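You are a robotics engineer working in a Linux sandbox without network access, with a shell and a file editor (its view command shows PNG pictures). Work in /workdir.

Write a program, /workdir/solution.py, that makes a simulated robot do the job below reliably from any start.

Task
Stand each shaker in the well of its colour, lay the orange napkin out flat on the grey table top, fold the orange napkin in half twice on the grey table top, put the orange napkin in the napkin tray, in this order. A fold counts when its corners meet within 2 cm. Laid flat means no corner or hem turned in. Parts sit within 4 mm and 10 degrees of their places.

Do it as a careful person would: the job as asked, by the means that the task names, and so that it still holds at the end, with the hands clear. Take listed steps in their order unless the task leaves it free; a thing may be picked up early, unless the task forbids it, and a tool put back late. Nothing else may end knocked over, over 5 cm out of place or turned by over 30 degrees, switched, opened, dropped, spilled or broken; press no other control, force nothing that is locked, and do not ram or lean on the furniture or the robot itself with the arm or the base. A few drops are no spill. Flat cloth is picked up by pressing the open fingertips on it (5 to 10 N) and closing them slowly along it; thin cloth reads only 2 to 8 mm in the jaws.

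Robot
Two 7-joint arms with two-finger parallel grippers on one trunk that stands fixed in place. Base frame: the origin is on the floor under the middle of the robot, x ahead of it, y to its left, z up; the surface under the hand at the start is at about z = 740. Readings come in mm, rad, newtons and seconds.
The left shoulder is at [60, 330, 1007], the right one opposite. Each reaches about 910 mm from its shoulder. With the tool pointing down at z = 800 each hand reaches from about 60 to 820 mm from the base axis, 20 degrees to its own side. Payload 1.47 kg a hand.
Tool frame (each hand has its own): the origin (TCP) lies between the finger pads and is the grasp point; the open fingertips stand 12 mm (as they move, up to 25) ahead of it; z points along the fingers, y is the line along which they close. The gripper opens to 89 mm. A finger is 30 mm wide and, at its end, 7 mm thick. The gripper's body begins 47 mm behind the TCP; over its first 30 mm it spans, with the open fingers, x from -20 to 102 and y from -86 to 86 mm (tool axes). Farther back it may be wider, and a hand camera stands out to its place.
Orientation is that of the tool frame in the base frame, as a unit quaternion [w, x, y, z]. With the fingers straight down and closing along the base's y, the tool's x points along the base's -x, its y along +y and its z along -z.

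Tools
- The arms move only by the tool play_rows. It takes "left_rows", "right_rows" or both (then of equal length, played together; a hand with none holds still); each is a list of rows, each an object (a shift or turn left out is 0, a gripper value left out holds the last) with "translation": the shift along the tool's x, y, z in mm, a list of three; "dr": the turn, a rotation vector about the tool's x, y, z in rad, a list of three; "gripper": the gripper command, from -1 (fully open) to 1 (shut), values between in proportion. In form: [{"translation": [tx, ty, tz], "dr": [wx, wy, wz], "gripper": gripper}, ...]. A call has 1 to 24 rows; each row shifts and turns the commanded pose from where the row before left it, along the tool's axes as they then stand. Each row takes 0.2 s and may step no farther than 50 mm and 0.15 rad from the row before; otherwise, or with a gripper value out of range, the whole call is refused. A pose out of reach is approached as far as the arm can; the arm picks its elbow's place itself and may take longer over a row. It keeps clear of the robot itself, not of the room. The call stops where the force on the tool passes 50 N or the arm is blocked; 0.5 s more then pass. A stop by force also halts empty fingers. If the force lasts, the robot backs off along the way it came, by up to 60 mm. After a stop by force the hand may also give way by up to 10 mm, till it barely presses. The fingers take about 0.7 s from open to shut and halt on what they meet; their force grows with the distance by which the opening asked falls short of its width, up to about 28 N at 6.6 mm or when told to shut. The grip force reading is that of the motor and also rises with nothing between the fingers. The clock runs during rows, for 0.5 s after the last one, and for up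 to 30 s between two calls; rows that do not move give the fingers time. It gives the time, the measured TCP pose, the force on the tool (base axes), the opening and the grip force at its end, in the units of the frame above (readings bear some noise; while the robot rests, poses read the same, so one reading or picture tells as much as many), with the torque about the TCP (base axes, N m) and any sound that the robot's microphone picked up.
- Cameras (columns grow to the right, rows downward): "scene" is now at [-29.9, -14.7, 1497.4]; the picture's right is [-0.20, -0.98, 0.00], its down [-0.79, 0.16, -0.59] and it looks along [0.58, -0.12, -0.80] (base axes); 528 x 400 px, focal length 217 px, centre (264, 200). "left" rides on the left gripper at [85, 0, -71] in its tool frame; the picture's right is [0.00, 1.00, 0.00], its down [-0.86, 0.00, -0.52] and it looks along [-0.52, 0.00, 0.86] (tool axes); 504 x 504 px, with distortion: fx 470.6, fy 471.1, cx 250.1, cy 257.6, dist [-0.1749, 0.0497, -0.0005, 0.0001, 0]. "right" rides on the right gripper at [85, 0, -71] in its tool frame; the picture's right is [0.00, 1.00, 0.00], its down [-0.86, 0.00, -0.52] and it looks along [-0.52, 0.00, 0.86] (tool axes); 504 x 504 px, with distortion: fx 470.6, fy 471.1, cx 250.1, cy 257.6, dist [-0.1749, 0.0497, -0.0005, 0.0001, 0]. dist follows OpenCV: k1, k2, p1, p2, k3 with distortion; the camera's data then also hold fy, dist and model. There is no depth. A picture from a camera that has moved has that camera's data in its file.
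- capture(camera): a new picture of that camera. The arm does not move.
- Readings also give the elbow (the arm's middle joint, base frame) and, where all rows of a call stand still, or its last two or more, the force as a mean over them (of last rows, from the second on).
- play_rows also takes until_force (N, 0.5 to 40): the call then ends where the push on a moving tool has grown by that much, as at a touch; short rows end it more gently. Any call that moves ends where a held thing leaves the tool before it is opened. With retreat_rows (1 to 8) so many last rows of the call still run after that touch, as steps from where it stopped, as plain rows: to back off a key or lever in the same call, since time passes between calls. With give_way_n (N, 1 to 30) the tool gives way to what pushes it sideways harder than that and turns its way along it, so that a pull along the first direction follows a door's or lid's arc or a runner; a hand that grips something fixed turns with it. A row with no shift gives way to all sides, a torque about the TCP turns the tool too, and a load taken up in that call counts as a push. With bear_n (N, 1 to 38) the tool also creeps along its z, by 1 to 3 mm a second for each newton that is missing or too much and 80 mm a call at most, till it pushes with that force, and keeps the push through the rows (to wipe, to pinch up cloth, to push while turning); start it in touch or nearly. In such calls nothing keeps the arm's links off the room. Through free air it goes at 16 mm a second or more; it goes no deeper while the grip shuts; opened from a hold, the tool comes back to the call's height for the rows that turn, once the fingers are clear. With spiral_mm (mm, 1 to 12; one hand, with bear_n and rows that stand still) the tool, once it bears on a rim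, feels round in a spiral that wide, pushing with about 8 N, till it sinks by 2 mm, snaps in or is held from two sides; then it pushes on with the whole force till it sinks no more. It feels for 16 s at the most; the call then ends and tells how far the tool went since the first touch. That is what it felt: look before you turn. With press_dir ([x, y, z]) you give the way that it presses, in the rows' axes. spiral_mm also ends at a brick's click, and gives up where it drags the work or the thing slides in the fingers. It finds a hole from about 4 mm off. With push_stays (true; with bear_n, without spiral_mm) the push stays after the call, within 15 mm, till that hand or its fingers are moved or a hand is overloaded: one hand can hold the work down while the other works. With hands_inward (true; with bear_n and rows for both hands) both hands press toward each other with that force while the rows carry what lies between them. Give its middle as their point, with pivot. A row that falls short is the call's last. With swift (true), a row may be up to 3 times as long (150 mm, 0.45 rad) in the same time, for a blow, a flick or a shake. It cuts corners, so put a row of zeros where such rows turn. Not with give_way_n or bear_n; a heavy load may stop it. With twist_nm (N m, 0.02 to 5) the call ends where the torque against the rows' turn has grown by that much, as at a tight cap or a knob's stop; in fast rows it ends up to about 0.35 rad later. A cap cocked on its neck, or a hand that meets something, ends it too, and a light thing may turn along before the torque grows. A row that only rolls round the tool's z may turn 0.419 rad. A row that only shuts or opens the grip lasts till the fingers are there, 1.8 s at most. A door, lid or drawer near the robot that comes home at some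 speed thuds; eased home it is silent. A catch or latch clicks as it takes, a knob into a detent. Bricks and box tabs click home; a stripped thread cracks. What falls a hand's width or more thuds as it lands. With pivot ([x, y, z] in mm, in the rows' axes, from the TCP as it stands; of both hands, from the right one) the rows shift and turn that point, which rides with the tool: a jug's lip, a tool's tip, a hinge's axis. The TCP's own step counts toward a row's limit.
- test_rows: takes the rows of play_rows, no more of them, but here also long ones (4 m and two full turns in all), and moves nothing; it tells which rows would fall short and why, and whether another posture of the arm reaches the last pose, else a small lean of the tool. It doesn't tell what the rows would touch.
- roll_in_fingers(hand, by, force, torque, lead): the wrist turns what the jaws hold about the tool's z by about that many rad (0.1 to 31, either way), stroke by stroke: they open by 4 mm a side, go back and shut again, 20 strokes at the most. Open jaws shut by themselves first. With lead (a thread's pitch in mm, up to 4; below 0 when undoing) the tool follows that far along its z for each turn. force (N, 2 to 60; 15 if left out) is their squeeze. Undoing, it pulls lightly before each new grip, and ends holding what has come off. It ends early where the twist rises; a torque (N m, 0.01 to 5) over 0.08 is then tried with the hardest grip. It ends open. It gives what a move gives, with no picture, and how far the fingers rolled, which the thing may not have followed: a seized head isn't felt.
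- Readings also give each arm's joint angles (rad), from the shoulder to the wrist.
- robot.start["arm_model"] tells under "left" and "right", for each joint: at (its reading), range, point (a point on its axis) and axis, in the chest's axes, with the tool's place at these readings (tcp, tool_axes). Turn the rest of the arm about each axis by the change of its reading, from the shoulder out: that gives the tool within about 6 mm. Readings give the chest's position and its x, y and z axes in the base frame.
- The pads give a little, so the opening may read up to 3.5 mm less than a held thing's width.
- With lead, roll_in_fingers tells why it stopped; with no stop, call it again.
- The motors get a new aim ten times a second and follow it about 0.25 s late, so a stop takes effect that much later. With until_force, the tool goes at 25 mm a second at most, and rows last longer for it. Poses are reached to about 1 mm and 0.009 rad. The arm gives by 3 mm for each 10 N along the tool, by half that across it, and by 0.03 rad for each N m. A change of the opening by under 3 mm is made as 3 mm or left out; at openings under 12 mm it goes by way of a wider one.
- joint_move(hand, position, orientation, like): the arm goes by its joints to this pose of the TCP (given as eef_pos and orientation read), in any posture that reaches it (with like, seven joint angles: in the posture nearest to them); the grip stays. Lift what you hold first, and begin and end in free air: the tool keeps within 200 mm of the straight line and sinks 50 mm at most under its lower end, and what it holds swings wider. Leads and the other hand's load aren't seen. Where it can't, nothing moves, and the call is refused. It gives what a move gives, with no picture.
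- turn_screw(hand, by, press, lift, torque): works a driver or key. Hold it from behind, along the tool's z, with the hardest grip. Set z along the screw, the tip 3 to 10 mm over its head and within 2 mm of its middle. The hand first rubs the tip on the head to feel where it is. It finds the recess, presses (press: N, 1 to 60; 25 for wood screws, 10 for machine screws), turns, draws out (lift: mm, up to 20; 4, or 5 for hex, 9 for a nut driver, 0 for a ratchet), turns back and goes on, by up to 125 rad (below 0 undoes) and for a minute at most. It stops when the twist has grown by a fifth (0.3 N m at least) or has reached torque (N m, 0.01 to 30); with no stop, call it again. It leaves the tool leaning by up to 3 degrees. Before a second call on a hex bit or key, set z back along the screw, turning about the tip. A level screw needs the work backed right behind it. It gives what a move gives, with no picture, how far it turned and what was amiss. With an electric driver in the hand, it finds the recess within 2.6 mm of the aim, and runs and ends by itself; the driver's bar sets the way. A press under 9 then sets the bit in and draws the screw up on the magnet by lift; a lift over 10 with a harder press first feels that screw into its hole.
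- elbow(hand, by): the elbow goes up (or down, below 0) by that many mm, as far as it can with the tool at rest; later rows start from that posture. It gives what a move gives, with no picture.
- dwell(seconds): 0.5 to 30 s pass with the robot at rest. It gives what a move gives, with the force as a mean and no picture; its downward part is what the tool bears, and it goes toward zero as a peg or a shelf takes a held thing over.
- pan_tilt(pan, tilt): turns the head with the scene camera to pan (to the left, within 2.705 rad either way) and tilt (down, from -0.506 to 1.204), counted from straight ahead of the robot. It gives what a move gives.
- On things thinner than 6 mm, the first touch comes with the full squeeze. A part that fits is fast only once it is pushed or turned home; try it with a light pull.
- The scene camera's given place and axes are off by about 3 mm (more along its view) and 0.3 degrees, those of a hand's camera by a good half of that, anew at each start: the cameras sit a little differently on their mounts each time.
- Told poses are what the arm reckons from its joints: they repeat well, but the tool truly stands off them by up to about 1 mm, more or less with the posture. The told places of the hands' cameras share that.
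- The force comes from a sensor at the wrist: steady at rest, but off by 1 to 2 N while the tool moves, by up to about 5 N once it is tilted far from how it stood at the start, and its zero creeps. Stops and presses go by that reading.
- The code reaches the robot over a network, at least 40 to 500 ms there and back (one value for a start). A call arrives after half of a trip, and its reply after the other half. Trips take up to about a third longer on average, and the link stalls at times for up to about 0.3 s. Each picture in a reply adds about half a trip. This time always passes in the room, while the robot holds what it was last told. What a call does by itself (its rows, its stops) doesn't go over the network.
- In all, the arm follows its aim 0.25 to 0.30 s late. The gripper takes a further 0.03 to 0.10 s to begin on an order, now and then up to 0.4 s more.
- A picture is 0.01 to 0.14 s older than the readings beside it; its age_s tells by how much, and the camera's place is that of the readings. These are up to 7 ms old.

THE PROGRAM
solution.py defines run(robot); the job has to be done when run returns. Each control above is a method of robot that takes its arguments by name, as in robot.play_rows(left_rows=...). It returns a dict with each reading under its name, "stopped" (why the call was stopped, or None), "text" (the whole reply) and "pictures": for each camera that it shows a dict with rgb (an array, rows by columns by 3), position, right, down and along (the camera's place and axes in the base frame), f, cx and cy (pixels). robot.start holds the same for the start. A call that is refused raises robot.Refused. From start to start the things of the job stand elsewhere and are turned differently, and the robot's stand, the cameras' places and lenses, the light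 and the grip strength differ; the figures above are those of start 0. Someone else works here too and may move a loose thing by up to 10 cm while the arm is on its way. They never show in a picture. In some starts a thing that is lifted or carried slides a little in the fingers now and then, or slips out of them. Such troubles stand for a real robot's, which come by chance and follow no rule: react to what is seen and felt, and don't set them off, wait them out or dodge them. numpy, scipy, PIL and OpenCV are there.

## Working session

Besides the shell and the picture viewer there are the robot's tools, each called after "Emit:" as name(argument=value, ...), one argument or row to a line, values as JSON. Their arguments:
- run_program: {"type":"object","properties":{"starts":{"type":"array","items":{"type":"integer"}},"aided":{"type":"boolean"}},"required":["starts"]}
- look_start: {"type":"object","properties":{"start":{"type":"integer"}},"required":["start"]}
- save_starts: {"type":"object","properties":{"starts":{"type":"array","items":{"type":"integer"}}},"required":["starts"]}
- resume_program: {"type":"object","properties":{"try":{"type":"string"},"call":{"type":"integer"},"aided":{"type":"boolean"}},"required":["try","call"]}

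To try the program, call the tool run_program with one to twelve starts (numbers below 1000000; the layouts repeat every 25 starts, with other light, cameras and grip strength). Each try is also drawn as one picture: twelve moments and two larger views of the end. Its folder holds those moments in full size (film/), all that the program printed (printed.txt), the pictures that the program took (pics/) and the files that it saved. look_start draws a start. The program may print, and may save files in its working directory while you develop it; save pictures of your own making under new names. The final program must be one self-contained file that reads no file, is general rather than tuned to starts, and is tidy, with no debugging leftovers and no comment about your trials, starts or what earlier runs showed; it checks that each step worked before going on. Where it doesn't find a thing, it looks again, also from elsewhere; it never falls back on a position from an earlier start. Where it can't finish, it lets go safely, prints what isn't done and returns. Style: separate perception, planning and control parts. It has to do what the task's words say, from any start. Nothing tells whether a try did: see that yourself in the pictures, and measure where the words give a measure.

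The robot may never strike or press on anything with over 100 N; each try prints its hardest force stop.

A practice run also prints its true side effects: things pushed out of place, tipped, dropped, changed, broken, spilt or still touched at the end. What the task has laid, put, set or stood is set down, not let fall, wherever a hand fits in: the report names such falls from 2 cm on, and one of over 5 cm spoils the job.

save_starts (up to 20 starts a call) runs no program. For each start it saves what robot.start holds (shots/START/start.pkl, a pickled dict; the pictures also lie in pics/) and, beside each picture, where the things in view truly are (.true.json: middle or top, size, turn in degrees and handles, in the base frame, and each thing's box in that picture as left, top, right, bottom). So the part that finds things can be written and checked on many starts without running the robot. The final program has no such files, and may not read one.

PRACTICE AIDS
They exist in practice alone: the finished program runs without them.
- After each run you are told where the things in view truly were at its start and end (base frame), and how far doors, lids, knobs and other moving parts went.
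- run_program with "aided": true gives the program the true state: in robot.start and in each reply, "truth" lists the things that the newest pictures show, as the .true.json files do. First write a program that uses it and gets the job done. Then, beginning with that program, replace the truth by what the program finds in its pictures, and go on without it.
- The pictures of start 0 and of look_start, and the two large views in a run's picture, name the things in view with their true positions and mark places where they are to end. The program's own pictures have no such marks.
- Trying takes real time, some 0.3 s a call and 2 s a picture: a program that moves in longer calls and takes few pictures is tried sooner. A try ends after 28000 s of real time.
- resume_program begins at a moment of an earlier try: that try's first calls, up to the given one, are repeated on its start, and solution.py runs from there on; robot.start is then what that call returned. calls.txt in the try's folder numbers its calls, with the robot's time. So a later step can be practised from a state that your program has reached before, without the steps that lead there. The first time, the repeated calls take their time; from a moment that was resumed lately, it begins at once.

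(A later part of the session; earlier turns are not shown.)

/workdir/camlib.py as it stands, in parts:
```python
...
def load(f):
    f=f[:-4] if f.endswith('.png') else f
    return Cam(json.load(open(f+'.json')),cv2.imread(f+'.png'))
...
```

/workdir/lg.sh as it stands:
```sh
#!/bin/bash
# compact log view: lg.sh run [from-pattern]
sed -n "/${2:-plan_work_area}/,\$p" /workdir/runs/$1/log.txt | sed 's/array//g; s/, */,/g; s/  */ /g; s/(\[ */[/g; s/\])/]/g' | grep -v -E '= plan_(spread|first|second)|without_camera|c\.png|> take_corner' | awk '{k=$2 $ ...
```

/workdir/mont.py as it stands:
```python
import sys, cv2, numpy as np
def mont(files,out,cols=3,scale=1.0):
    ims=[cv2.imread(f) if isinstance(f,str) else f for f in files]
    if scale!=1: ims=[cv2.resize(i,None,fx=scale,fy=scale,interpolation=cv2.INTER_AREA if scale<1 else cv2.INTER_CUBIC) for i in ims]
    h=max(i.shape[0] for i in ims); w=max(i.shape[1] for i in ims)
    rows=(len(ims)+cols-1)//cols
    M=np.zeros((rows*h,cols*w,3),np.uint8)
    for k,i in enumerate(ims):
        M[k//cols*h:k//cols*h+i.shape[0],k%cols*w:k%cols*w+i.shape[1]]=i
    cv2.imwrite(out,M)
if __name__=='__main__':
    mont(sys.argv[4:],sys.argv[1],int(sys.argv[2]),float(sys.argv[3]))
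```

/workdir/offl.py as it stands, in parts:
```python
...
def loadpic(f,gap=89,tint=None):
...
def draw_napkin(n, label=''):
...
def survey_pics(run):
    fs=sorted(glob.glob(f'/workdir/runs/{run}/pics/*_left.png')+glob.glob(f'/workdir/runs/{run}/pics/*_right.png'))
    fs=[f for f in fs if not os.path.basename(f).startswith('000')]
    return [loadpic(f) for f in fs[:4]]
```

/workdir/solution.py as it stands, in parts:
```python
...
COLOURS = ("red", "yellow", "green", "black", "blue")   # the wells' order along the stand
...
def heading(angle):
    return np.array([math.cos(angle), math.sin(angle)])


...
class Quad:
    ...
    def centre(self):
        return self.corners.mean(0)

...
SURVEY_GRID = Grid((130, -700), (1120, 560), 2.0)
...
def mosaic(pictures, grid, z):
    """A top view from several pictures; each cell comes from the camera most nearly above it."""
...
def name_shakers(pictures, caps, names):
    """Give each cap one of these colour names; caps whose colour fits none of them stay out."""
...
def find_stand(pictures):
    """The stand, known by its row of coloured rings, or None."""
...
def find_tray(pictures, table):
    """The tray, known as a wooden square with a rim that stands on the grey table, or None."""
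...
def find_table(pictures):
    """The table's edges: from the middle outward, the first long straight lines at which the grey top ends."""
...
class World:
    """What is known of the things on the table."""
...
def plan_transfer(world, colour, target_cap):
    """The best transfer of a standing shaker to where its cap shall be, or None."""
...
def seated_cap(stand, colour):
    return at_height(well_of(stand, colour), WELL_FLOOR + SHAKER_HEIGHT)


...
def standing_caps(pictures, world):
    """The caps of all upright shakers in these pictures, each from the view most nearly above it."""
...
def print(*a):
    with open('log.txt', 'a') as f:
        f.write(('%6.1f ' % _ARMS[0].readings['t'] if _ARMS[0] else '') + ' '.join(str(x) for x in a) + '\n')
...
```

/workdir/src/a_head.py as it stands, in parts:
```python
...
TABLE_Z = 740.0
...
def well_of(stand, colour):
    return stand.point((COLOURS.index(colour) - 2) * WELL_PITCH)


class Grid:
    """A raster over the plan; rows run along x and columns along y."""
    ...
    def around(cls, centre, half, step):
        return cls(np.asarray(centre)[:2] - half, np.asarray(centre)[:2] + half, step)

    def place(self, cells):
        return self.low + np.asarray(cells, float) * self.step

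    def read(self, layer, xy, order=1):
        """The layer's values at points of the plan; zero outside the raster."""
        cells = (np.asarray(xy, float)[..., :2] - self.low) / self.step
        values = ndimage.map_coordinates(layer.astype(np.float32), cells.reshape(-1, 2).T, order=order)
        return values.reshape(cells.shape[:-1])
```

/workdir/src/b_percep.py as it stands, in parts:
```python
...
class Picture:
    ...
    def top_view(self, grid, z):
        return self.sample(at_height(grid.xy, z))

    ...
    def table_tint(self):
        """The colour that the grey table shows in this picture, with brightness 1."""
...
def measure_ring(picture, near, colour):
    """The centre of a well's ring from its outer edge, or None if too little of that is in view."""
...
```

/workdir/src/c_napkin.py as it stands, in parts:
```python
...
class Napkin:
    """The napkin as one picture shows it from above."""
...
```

View /workdir/m0.png

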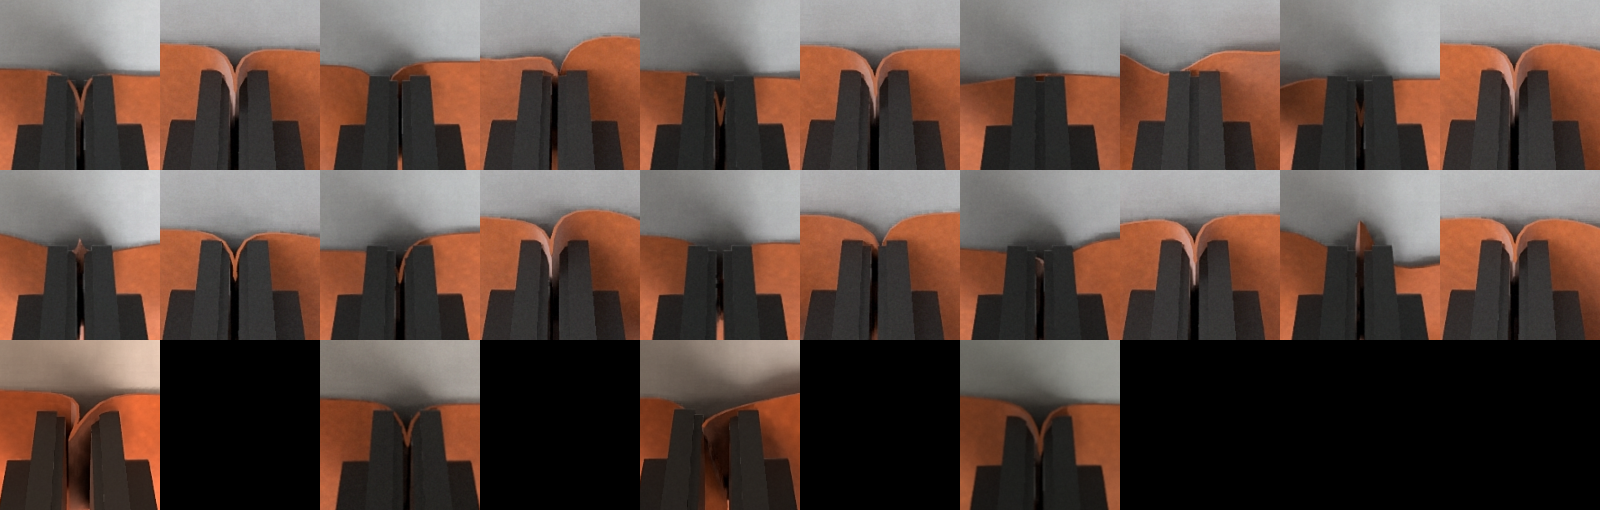

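```bash
cd /workdir; ./lg.sh 025_start1 . | head -30 | cut -c1-160; ls runs/025_start1/pics | grep png | sed -n 15,60p | tr '\n' ' '; echo;  ls runs/009_start9/pics | grep png | tr '\n' ' '; ls runs/00[0-9]_start9 -d; cat t3.py
```

```text
 0.0 /workdir/runs/025_start1 ['.link','solution.py','printed.txt','pics']
 7.4 > stand_shakers call 2 []
 7.4 > survey call 2 [0]
 13.0 > bring_home call 9 ['green']
 43.5 > bring_home call 25 ['red']
 55.8 STOPPED stopped in row 6 (right hand): the held thing left the tool; the commanded pose is now the measured one
 61.8 Trying again: the red shaker has left the fingers
 64.2 > survey call 40 [0]
 73.0 > bring_home call 48 ['yellow']
 100.3 > bring_home call 64 ['red']
 109.3 STOPPED stopped in row 5 (right hand): the held thing left the tool; the commanded pose is now the measured one
 109.3 Trying again: the red shaker has left the fingers
 109.3 > survey call 72 [1]
 125.0 > bring_home call 86 ['black']
 153.3 > bring_home call 102 ['blue']
 174.0 > survey call 117 [1]
 189.7 not all shakers are home
 189.7 = plan_work_area Slab(centre=[378.,-84.],yaw=0.0,size=(273.0,273.0),top=740.0)
 189.7 > spread_napkin call 131 []
 196.4 n0196.png area 0.471 len [276.4 234.3 183.8 111.6] gaps [22.1 18.8 20.2 11.5] rag 32.5
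 196.4 TRUTH [[298,-302,741],[289,-447,743],[497,-477,749],[439,-286,741]] 0.47 793.0 sides [145,210,200,142] diag 265 220
 196.4 > hang_and_lay call 133 []
 210.2 rub ('l',(40.0,0.0),[301.1,-326.5,766.2],2.0,[-0.2,-0.9,8.3])
 211.8 carry ('l',[-0.5,1.8,-6. ],2.0)
 222.3 rub ('r',(40.0,0.0),[292.3,-417.4,766.7],0.9,[0. ,0.4,9.6])
 227.3 rub ('r',(0.0,40.0),[291. ,-417.3,766.2],40.3,[-0.4,0.3,6. ])
 237.7 rub ('r',(48.0,0.0),[305.4,-412.1,766.9],9.9,[0.3,0.9,7.5])
 241.7 carry ('l',[-3.8,-7.8,-0.4],2.0) ('r',[-2.9,10.1,-2.6],10.7)
 244.6 = pull_taut 181.8322151001587
 247.0 carry ('l',[-1.9,8. ,0.3],2.0) ('r',[-2.5,1.5,0.1],11.9)
053_scene.png 055_left.png 056_right.png 059_left.png 060_right.png 064_right.png 069_right.png 072_right.png 083_right.png 088_right.png 090_right.png 092_scene.png 094_left.png 095_right.png 097_left.png 098_right.png 101_left.png 102_right.png 104_left.png 105_right.png 109_left.png 114_left.png 116_left.png 127_left.png 131_left.png 134_left.png 144_scene.png 146_left.png 147_right.png 149_left.png 150_right.png 152_left.png 153_right.png 156_left.png 157_right.png 159_right.png 163_left.png 170_right.png 177_right.png 192_right.png 194_right.png 196_right.png 203_left.png 219_right.png 222_left.png 229_right.png 
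000_left.png 000_right.png 000_scene.png 004_scene.png 006_left.png 007_right.png 010_left.png 011_right.png 015_right.png 021_right.png 023_right.png 032_right.png 038_right.png 040_right.png 041_scene.png runs/004_start9
runs/007_start9
runs/008_start9
runs/009_start9
from offl import *
from mont import mont
ims=[]
for run in ['007_start1','007_start2','007_start3','007_start5','007_start9','007_start12','007_start18','007_start23','010_start0','010_start4']:
    P=survey_pics(run)
    w=World(); w.table=find_table(P); w.stand=find_stand(P); w.tray=find_tray(P,w.table)
    w.napkin=find_napkin(P)
    t0=time.time()
    w.bare=bare_table(P,w.table,[s for s in (w.stand,w.tray) if s])
    # pretend the shakers are gone
    caps=standing_caps(P,w)
    taken=w.bare<=0
    for c in caps: taken&=np.linalg.norm(SURVEY_GRID.xy-c[:2],axis=-1)>50
    w.bare=(ndimage.distance_transform_edt(~taken) - ndimage.distance_transform_edt(taken))*2
    w.work_area=plan_work_area(w)
    t1=time.time()
    n=Napkin(P[1],Grid.around(w.napkin,290,1.0))
    plan=plan_spread(w,n)
    print(run,w.work_area.centre,w.work_area.yaw,w.napkin,n.cut_off,'t %.1f %.1f'%(t1-t0,time.time()-t1), w.tray and np.degrees(tray_entries(w)))
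    if plan: print('    ',{h:(c.tip,int(np.degrees(plan.yaws[h])),int(np.degrees(plan.laid_yaws[h]))) for h,c in plan.corners.items()},plan.lead)
    print("      ",[(c.tip,round(c.quality,2),c.bared) for c in n.corners if c.quality>.4])
```

```bash
cd /workdir; cat > t7.py <<'EOF'
from offl import *
from mont import mont
P='runs/025_start1/pics/'
ims=[]
for n in '092_scene 094_left 095_right 097_left 098_right 101_left 102_right 104_left 105_right'.split():
    p=loadpic(P+n+'.png')
    c,s=p.top_view(Grid.around((770,-120),70,0.4),TABLE_Z+18)
    ims.append((np.clip(c*s[...,None],0,1)*255).astype(np.uint8)[::-1,::-1,::-1].copy())
p=loadpic('runs/009_start9/pics/032_right.png',gap=60)
c,s=p.top_view(Grid.around((780,-70),70,0.4),TABLE_Z+18)
ims.append((np.clip(c*s[...,None],0,1)*255).astype(np.uint8)[::-1,::-1,::-1].copy())
mont(ims,'m0.png',5,0.9)
EOF
python3 t7.py
```

```text
(no output)
```

View /workdir/m0.png

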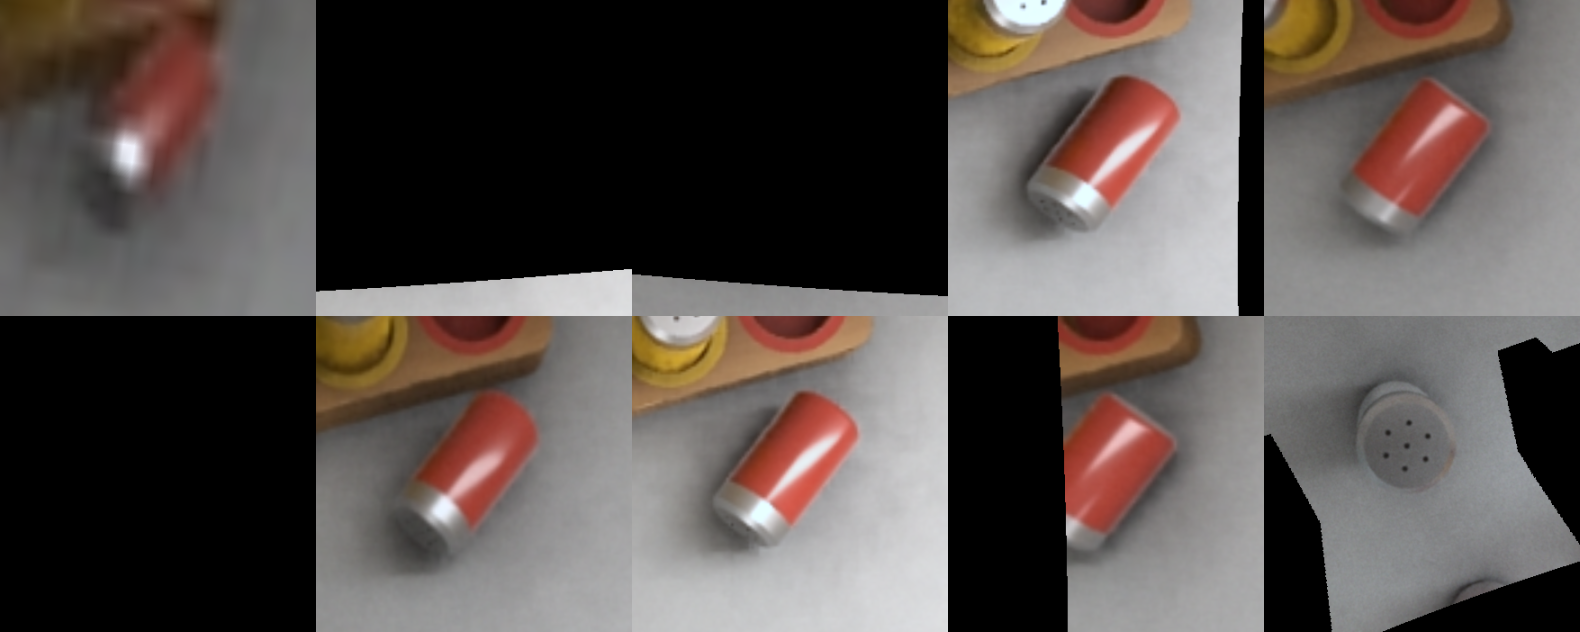

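```bash
cd /workdir; stat -c '%y %n' runs/025_start5/solution.py runs/025_start5/n0*.png | cut -c12-19,36- | tr '\n' ';'; cat > t8.py <<'EOF'
from offl import *
from mont import mont
ims=[]
for run in ['007_start18','007_start23']:
    P=survey_pics(run)
    w=World(); w.table=find_table(P); w.stand=find_stand(P); w.tray=find_tray(P,w.table)
    caps=standing_caps(P,w); w.standing=name_shakers(P,caps,COLOURS)
    print(run,w.stand,w.standing)
    c,s=mosaic(P,SURVEY_GRID,TABLE_Z+10)
    ims.append((np.clip(c,0,1)*255).astype(np.uint8)[::-1,::-1,::-1].copy())
    near=np.sign(heading(w.stand.yaw)@(-w.stand.centre))
    c0=w.stand.centre.copy()
    for d in range(0,101,20):
        w.stand.centre=c0+near*d*heading(w.stand.yaw)
        out=[]
        for c in COLOURS:
            if c in w.standing:
                t=plan_transfer(w,c,seated_cap(w.stand,c))
                out.append((c, t and (t.hand[0],round(t.cost,1),int(np.degrees(t.tilt)))))
        print(d,out)
mont(ims,'m0.png',2,1.2)
EOF
python3 t8.py
```

```text
20:54:35 runs/025_start5/solution.py;20:58:35 runs/025_start5/n0153.png;20:58:43 runs/025_start5/n0160c.png;20:59:15 runs/025_start5/n0174c.png;20:59:50 runs/025_start5/n0186c.png;21:02:07 runs/025_start5/n0224.png;21:02:15 runs/025_start5/n0230c.png;21:02:52 runs/025_start5/n0241c.png;21:05:19 runs/025_start5/n0276.png;21:06:39 runs/025_start5/n0316.png;21:07:05 runs/025_start5/n0328.png;21:07:10 runs/025_start5/n0331.png;21:07:15 runs/025_start5/n0335.png;21:09:32 runs/025_start5/n0370.png;21:09:38 runs/025_start5/n0374.png;21:12:16 runs/025_start5/n0407.png;007_start18 Slab(centre=array([880., 114.]), yaw=0.7853981633974483, size=(288.0, 60.0), top=762.0) {'black': array([680.8, 120.9, 804. ]), 'green': array([708.7, 184.5, 804. ]), 'red': array([596.3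, 102.6, 804. ]), 'yellow': array([691.5,  -7.5, 804. ]), 'blue': array([566.5, 277. , 804. ])}
0 [('red', ('l', 0.4, 29)), ('yellow', ('l', 0.7, 38)), ('green', ('l', 1.7, 45)), ('black', None), ('blue', None)]
20 [('red', ('l', 0.4, 29)), ('yellow', ('l', 0.7, 38)), ('green', ('l', 1.3, 45)), ('black', ('l', 3.6, 52)), ('blue', None)]
40 [('red', ('l', 0.4, 29)), ('yellow', ('l', 0.5, 29)), ('green', ('l', 1.2, 38)), ('black', ('l', 2.4, 45)), ('blue', None)]
60 [('red', ('l', 0.4, 29)), ('yellow', ('l', 0.4, 29)), ('green', ('l', 1.0, 38)), ('black', ('l', 1.6, 45)), ('blue', None)]
80 [('red', ('l', 0.3, 20)), ('yellow', ('l', 0.4, 29)), ('green', ('l', 1.0, 38)), ('black', ('l', 1.3, 45)), ('blue', ('l', 2.3, 52))]
100 [('red', ('l', 0.2, 20)), ('yellow', ('l', 0.4, 29)), ('green', ('l', 0.7, 29)), ('black', ('l', 1.1, 38)), ('blue', ('l', 1.6, 52))]
007_start23 Slab(centre=array([864.2, 116.3]), yaw=5.681046715241543, size=(288.0, 60.0), top=762.0) {'blue': array([472.4, 171.5, 804. ]), 'green': array([657.9, 164.3, 804. ]), 'red': array([683. ,  46.1, 804. ]), 'black': array([549.6,  37. , 804. ]), 'yellow': array([611.9, -61.9, 804. ])}
0 [('red', ('l', 0.2, 20)), ('yellow', ('l', 0.4, 29)), ('green', ('l', 0.9, 45)), ('black', None), ('blue', None)]
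20 [('red', ('l', 0.2, 20)), ('yellow', ('l', 0.2, 20)), ('green', ('l', 0.7, 38)), ('black', ('l', 2.4, 52)), ('blue', None)]
40 [('red', ('l', 0.2, 20)), ('yellow', ('l', 0.2, 20)), ('green', ('l', 0.4, 29)), ('black', ('l', 1.3, 52)), ('blue', None)]
60 [('red', ('l', 0.2, 20)), ('yellow', ('l', 0.2, 20)), ('green', ('l', 0.4, 29)), ('black', ('l', 0.8, 38)), ('blue', None)]
80 [('red', ('l', 0.2, 20)), ('yellow', ('l', 0.2, 20)), ('green', ('l', 0.2, 20)), ('black', ('l', 0.7, 38)), ('blue', ('l', 2.1, 52))]
100 [('red', ('l', 0.2, 20)), ('yellow', ('l', 0.2, 20)), ('green', ('l', 0.2, 20)), ('black', ('l', 0.4, 29)), ('blue', ('l', 1.2, 45))]
```

View /workdir/m0.png

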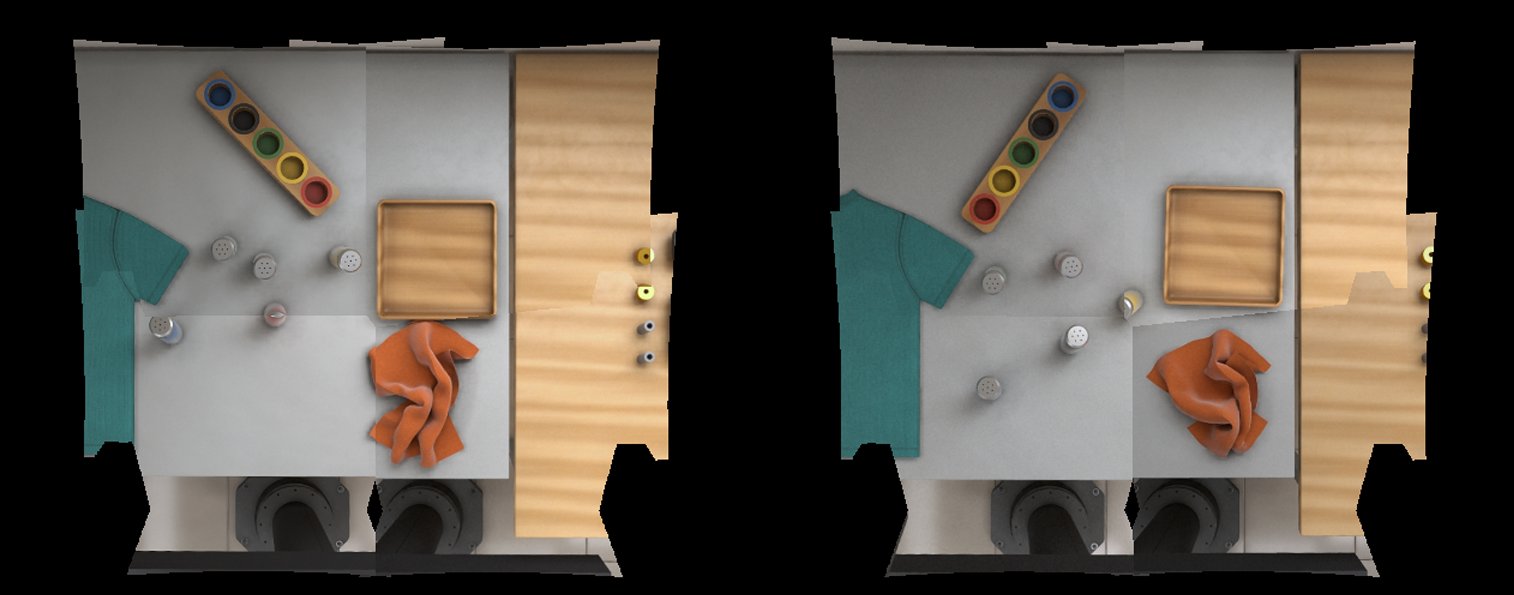

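```bash
cd /workdir; cat > t9.py <<'EOF'
from offl import *
for run in ('025_start6','025_start3'):
    P=survey_pics(run); st=find_stand(P); print(run, st)
    tint={}
    for f in sorted(glob.glob(f'runs/{run}/pics/*_left.png')+glob.glob(f'runs/{run}/pics/*_right.png'))[2:34]:
        h='left' if 'left' in f else 'right'
        tint.setdefault(h, loadpic(f,tint=np.ones(3)).table_tint())
        p=loadpic(f,gap=60,tint=tint[h])
        out=[]
        for c in COLOURS:
            for d in ((0,0),(6,0),(-6,0),(0,6),(0,-6)):
                try: r=measure_ring(p,well_of(st,c)+d,c)
                except Exception as e: r=None
                if r is not None: out.append((c,r-well_of(st,c))); break
        print(os.path.basename(f),p.place.round(),out)
EOF
python3 t9.py 2>&1 | sed 's/array//g' | cut -c1-220; sed -n 1,72p runs/025_start6/calls.txt | awk '{printf "%s:%s:%s ", $1,$2,substr($4,1,4)}'
```

```text
025_start6 Slab(centre=([760.,  -2.]), yaw=4.869468613064179, size=(288.0, 60.0), top=762.0)
006_left.png [ 411.  110. 1271.] []
007_right.png [ 410. -311. 1270.] []
010_left.png [ 720.  109. 1271.] [('red', ([-0. ,  0.6])), ('yellow', ([-0.4,  0.1])), ('green', ([-0.7, -0.4])), ('black', ([-1. , -0.9])), ('blue', ([-1.3, -1.4]))]
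011_right.png [ 699. -320. 1269.] [('black', ([0.2, 4.1])), ('blue', ([-0.2,  3.7]))]
015_left.png [480.  42. 971.] []
020_left.png [479.  40. 901.] []
023_left.png [747.   3. 933.] [('yellow', ([-1.4,  1. ])), ('green', ([-1.9,  0.4])), ('black', ([-2.1, -0.3])), ('blue', ([-2.5, -0.5]))]
034_left.png [517. -75. 974.] []
039_left.png [518. -71. 906.] []
041_left.png [753. -35. 988.] [('black', ([-3.4,  0.3])), ('blue', ([-3.7, -0.2]))]
054_right.png [563.  57. 970.] []
059_right.png [563.  60. 901.] []
062_right.png [ 774. -127.  932.] [('black', ([-2. ,  3.3])), ('blue', ([-2.4,  2.9]))]
073_left.png [ 581. -152.  962.] []
078_left.png [ 578. -155.  893.] []
080_left.png [753.  51. 926.] [('yellow', ([-1.2,  8.3])), ('green', ([-2.2,  7.3]))]
093_left.png [ 412.  110. 1270.] []
094_right.png [ 409. -310. 1270.] []
096_left.png [ 720.  109. 1269.] [('red', ([1. , 8.4])), ('yellow', ([0. , 7.8])), ('green', ([-0.9,  7.2])), ('black', ([-1.9,  6.7])), ('blue', ([-2.8,  6. ]))]
097_right.png [ 699. -322. 1268.] [('blue', ([-0.3, 12.8]))]
101_left.png [ 580. -152.  962.] []
106_left.png [ 577. -156.  892.] []
108_left.png [753.  60. 925.] [('yellow', ([-1.9,  7.4])), ('green', ([-2.9,  6.5]))]
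120_left.png [703. -46. 963.] [('green', ([0.8, 8.6])), ('black', ([-1.4,  7.5]))]
125_left.png [702. -45. 892.] []
127_left.png [746. 113. 925.] [('red', ([2.8, 8.5])), ('yellow', ([0.4, 7.5]))]
140_left.png [ 410.  110. 1270.] []
141_right.png [ 410. -310. 1269.] []
143_left.png [ 721.  110. 1269.] [('red', ([ 4.7, 10.2])), ('yellow', ([2.6, 9.4])), ('green', ([0.3, 8.7])), ('black', ([-1.8,  8. ])), ('blue', ([-4.,  7.]))]
144_right.png [ 699. -320. 1270.] [('blue', ([-1.5, 12.2]))]
146_left.png [ 539.  299. 1290.] [('red', ([5.3, 6.9])), ('yellow', ([2.4, 7.4])), ('green', ([0.4, 6.7]))]
147_right.png [ 541.  -60. 1289.] [('yellow', ([ 2.5, 11.8])), ('green', ([ 0.8, 12. ])), ('black', ([-1.3, 11.2])), ('blue', ([-3.7, 10.6]))]
025_start3 Slab(centre=([ 684., -106.]), yaw=4.71238898038469, size=(288.0, 60.0), top=762.0)
006_left.png [ 411.  110. 1270.] [('red', ([1.5, 1.1])), ('yellow', ([1.6, 1.1])), ('green', ([1.6, 0.9])), ('black', ([1.7, 0.8]))]
007_right.png [ 409. -309. 1268.] [('yellow', ([0.7, 0.6])), ('green', ([0.9, 0.6])), ('black', ([1.1, 0.6])), ('blue', ([1.4, 0.6]))]
010_left.png [ 719.  111. 1271.] [('red', ([0.9, 1.3])), ('yellow', ([1. , 1.3])), ('green', ([0.9, 1.2])), ('black', ([0.9, 1.1]))]
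011_right.png [ 700. -321. 1268.] [('yellow', ([ 0.6, -0.6])), ('green', ([ 0.8, -0.4])), ('black', ([ 1. , -0.3])), ('blue', ([ 1.1, -0.2]))]
015_right.png [618.  10. 961.] [('red', ([1.4, 0.7])), ('yellow', ([1.7, 0.6]))]
020_right.png [617.  10. 892.] []
022_right.png [687.   8. 924.] [('red', ([1.1, 0.5])), ('yellow', ([1.2, 0.3]))]
036_right.png [873. -92. 977.] []
041_right.png [873. -92. 905.] []
044_right.png [671. -90. 939.] [('red', ([-2.1,  7.4])), ('yellow', ([-1.7,  7.5]))]
057_left.png [ 410.  110. 1269.] [('red', ([-2.2,  7.2])), ('yellow', ([-2.1,  7.4])), ('green', ([-1.8,  7.3])), ('black', ([-1.4,  7.2]))]
058_right.png [ 410. -310. 1269.] [('yellow', ([-2.4,  7.1])), ('green', ([-2. ,  7.2])), ('black', ([-1.4,  7.2])), ('blue', ([-0.9,  7.2]))]
061_left.png [ 720.  110. 1270.] [('red', ([-2.5,  7.9])), ('yellow', ([-2.1,  7.9])), ('green', ([-1.8,  7.9])), ('black', ([-1.5,  7.8]))]
062_right.png [ 699. -319. 1269.] [('yellow', ([-2.4,  5.8])), ('green', ([-2.,  6.])), ('black', ([-1.6,  6.1])), ('blue', ([-1.1,  6.2]))]
066_right.png [874. -92. 977.] []
071_right.png [874. -93. 908.] []
074_right.png [672. -82. 940.] [('red', ([-1.8,  7.9])), ('yellow', ([-1.3,  7.9]))]
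084_right.png [656. -62. 962.] [('red', ([-2.4,  7.2])), ('yellow', ([-2. ,  7.2])), ('green', ([-1.4,  7.2])), ('black', ([-1.,  7.]))]
089_right.png [655. -62. 893.] [('yellow', ([-2.3,  7.3])), ('green', ([-1.7,  7.1]))]
092_right.png [684. -94. 973.] [('yellow', ([-1.6,  7.9])), ('green', ([-1.1,  8. ])), ('black', ([-0.7,  7.9]))]
101_right.png [518. -86. 962.] []
106_right.png [518. -86. 891.] []
108_right.png [ 682. -150.  925.] [('green', ([-1.3,  8.2])), ('black', ([-0.9,  8.2]))]
119_right.png [ 555. -175.  961.] []
123_right.png [ 555. -174.  892.] []
125_right.png [ 683. -206.  925.] [('black', ([-1. ,  7.8])), ('blue', ([-0.6,  7.8]))]
138_left.png [ 410.  110. 1269.] [('red', ([-2. ,  7.3])), ('yellow', ([-1.8,  7.3])), ('green', ([-1.3,  7.1])), ('black', ([-0.9,  6.9]))]
139_right.png [ 410. -310. 1269.] [('yellow', ([-2.6,  7.2])), ('green', ([-1.8,  7.3])), ('black', ([-1. ,  6.9])), ('blue', ([-0.9,  7.3]))]
141_left.png [ 720.  111. 1270.] [('red', ([-2.5,  7.9])), ('yellow', ([-1.8,  8.1])), ('green', ([-1.8,  7.9])), ('black', ([-1.5,  7.8]))]
142_right.png [ 699. -321. 1269.] [('yellow', ([-2.5,  6. ])), ('green', ([-2.3,  6.5])), ('black', ([-1.9,  6.4])), ('blue', ([-1.4,  6.4]))]
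144_left.png [ 540.  299. 1289.] [('red', ([-2.1,  7.6]))]
145_right.png [ 539.  -60. 1289.] [('red', ([-2.2,  7. ])), ('yellow', ([-1.8,  6.8])), ('green', ([-1.2,  6.8])), ('black', ([-0.7,  6.6])), ('blue', ([-0.3,  6.5]))]
1:3.3:join 2:7.8:join 3:7.9:capt 4:10.4:play 5:10.5:capt 6:10.7:capt 7:13.5:play 8:13.6:capt 9:13.7:capt 10:19.7:play 11:22.4:play 12:22.4:capt 13:24.1:play 14:27.0:play 15:28.6:play 16:28.7:capt 17:32.5:play 18:32.6:capt 19:33.9:play 20:35.1:play 21:36.3:play 22:37.5:play 23:39.6:play 24:40.7:play 25:41.9:play 26:44.4:play 27:44.5:capt 28:45.4:play 29:48.2:play 30:50.5:play 31:50.5:capt 32:54.1:play 33:54.2:capt 34:55.5:play 35:57.1:play 36:58.3:play 37:59.5:play 38:61.8:play 39:62.8:play 40:64.1:play 41:68.2:play 42:71.9:play 43:72.0:capt 44:73.0:play 45:75.8:play 46:77.4:play 47:77.5:capt 48:81.3:play 49:81.4:capt 50:82.8:play 51:84.1:play 52:85.6:play 53:98.8:play 54:100.7:play 55:101.9:play 56:105.8:play 57:109.5:play 58:109.6:capt 59:110.5:play 60:113.3:play 61:114.9:play 62:115.0:capt 63:118.4:play 64:118.5:capt 65:121.7:play 66:122.5:play 67:124.8:play 68:125.8:play 69:127.0:play 70:128.1:play 71:129.5:play 72:133.3:play 
```

```bash
cd /workdir; sed -n 9,42p runs/025_start3/calls.txt | awk '{printf "%s:%s:%s ", $1,$2,substr($4,1,4)}'; ./lg.sh 025_start3 . | head -14 | cut -c1-200; for r in runs/02[45]_start*; do echo $r $(awk '{d=$2-p; p=$2; if (d>2.6 && NR>9 && NR<110 && $4=="play_rows" && q=="play_rows" && q2=="play_rows"&& q3=="play_rows") printf "%s:%.1f ", $1, d; q3=q2; q2=q; q=$4}' $r/calls.txt) $(grep -c 'it sank' $r/log.txt); done
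```

```text
9:13.9:capt 10:20.2:play 11:23.2:play 12:23.3:capt 13:24.3:play 14:27.2:play 15:28.9:play 16:29.0:capt 17:31.3:play 18:31.4:capt 19:32.8:play 20:34.1:play 21:35.5:play 22:36.8:play 23:38.2:play 24:56.1:play 25:57.7:play 26:59.0:play 27:61.2:play 28:61.3:capt 29:63.1:play 30:66.9:play 31:68.6:play 32:68.7:capt 33:72.0:play 34:72.1:capt 35:74.9:play 36:75.8:play 37:78.2:play 38:79.3:play 39:80.7:play 40:81.8:play 41:83.3:play 42:87.2:play  0.0 /workdir/runs/025_start3 ['.link','solution.py','printed.txt','pics']
 7.6 > stand_shakers call 2 []
 7.6 > survey call 2 [0]
 13.6 > bring_home call 9 ['red']
 59.0 > bring_home call 26 ['yellow']
 80.7 Trying again: the yellow well is not where it was
 83.3 > survey call 41 [0]
 93.1 > bring_home call 49 ['yellow']
 123.2 > bring_home call 65 ['green']
 145.4 > bring_home call 79 ['black']
 167.6 > bring_home call 94 ['blue']
 189.2 > survey call 109 [1]
 206.2 = plan_work_area Slab(centre=[402.,-100.],yaw=0.0,size=(273.0,273.0),top=740.0)
 206.2 > spread_napkin call 123 []
runs/024_start1 39:3.9 40:4.3 0
runs/024_start3 41:2.8 56:2.6 69:2.8 84:3.1 106:4.1 0
runs/024_start5 26:3.4 27:3.2 40:18.0 58:4.0 74:3.5 75:3.6 88:9.3 91:4.3 0
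runs/024_start6 41:4.0 42:4.4 57:3.9 58:3.7 88:3.5 107:4.5 0
runs/025_start1 41:3.2 0
runs/025_start3 24:17.9 42:3.9 66:2.7 80:2.7 95:2.9 0
runs/025_start5 26:3.5 27:3.2 55:4.1 69:3.1 72:3.6 73:3.6 88:4.1 104:4.3 1
runs/025_start6 41:4.1 42:3.7 53:13.2 56:3.9 57:3.7 72:3.8 94:17.8 1
```

```bash
cd /workdir; python3 mont.py m0.png 4 0.8 runs/025_start6/pics/059_right.png runs/025_start6/pics/062_right.png runs/025_start6/pics/125_left.png runs/025_start6/pics/127_left.png runs/025_start3/pics/022_right.png runs/025_start3/pics/044_right.png runs/025_start3/film/02*.png runs/025_start3/film/03*.png
```

```text
(no output)
```

View /workdir/m0.png

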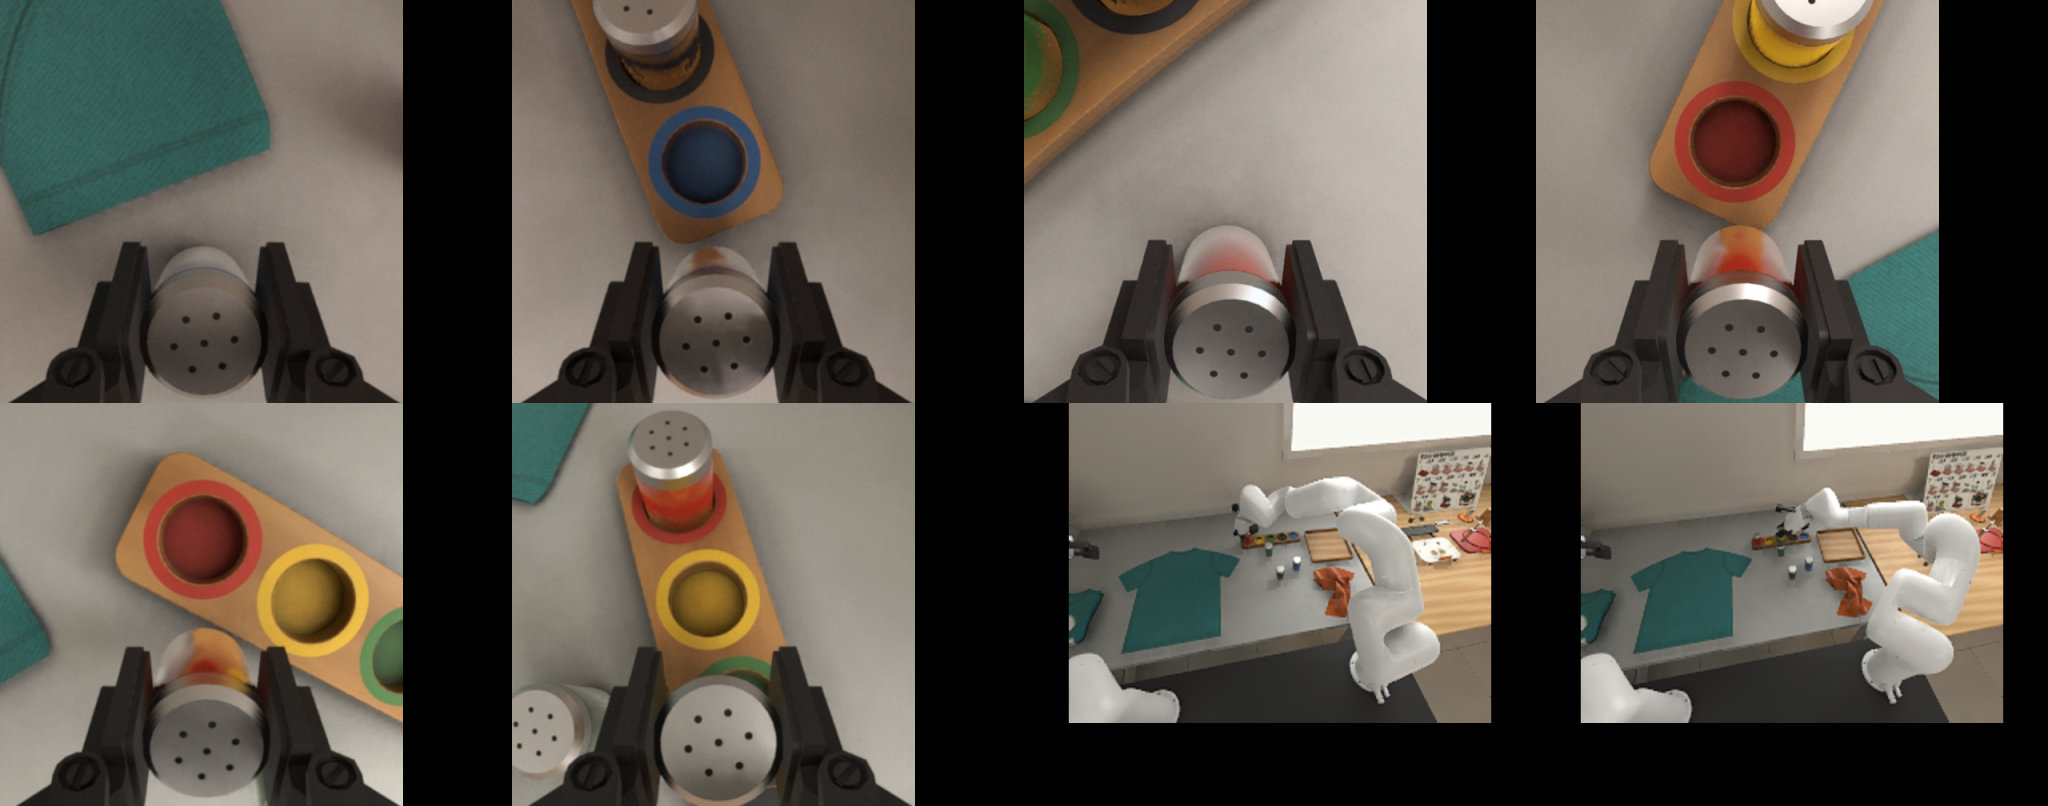

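```bash
cd /workdir; cat > t10.py <<'EOF'
from offl import *
from mont import mont
import re,sys
def views(run):
    """(label, picture file) for the top views, by matching times"""
    log=open(f'runs/{run}/log.txt').read().split('\n')
    fs=sorted(glob.glob(f'runs/{run}/pics/*_left.png')+glob.glob(f'runs/{run}/pics/*_right.png'))
    out=[]
    for f in fs:
        d=json.load(open(f[:-4]+'.json'))
        if d['position'][2]>1100 and d['along'][2]<-0.98: out.append(f)
    return out
def relief(n):
    grey=np.log(n.colours[...,0]+0.02)
    inside=ndimage.binary_erosion(n.mask,iterations=int(5/n.grid.step))
    w=ndimage.binary_erosion(n.mask,iterations=2).astype(np.float32)
    blur=lambda s: cv2.GaussianBlur(grey*w,(0,0),s/n.grid.step)/(cv2.GaussianBlur(w,(0,0),s/n.grid.step)+1e-6)
    return np.abs(blur(1.0)-blur(5.0))*inside
ims=[]
for run in ['024_start3','025_start1','025_start3','025_start5','025_start6']:
    fs=views(run)[-7:]
    tint={}
    last=None
    for f in fs:
        p=loadpic(f)
        try: n=Napkin(p,Grid.around(p.place,290,1.0))
        except Exception: continue
        a=n.area/273**2
        if a>0.7 or (last and abs(a-last)<0.004): continue
        last=a
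        r=relief(n)
        print(run,f[-14:],round(a,3),n.quad.lengths,'rel max %.3f'%r.max(),[(int((r>t).sum())) for t in (0.03,0.05,0.08)])
        im=draw_napkin(n,run[4:]+' %.2f'%a)
        n.colours=np.dstack([r*8]*3); ims.append(np.vstack([im,draw_napkin(n)]))
mont(ims,'m0.png',6,0.8)
EOF
python3 t10.py
```

```text
024_start3 /182_right.png 0.505 [135.3 273.9 134.9 276.7] rel max 0.031 [3, 0, 0]
024_start3 /197_right.png 0.263 [139.4 134.1 141.3 142.4] rel max 0.177 [675, 238, 111]
024_start3 /208_right.png 0.279 [144.5 136.9 145.  149.4] rel max 0.494 [3012, 1558, 726]
025_start1 /270_right.png 0.479 [138.  271.3 124.1 269.3] rel max 0.297 [5526, 2955, 1443]
025_start1 /286_right.png 0.265 [138.3 129.  140.3 160. ] rel max 0.376 [3392, 1680, 790]
025_start1 /299_right.png 0.285 [142.9 134.4 145.7 167.3] rel max 0.359 [3429, 1554, 652]
025_start3 /215_right.png 0.496 [133.3 272.2 134.4 274.8] rel max 0.138 [1200, 616, 151]
025_start3 /232_right.png 0.24 [135.3 107.6 148.2 148.9] rel max 0.258 [1632, 794, 435]
025_start5 /234_right.png 0.475 [111.8 273.2 144.  280.3] rel max 0.212 [1606, 583, 200]
025_start5 /251_right.png 0.299 [145.7 134.1 178.8 183.2] rel max 0.412 [5312, 3285, 1877]
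025_start6 /259_right.png 0.5 [132.  273.7 137.2 273.3] rel max 0.030 [1, 0, 0]
025_start6 /276_right.png 0.264 [141.3 140.1 140.8 135.8] rel max 0.048 [12, 0, 0]
025_start6 /289_right.png 0.28 [144.3 145.7 145.1 139.4] rel max 0.077 [230, 39, 0]
```

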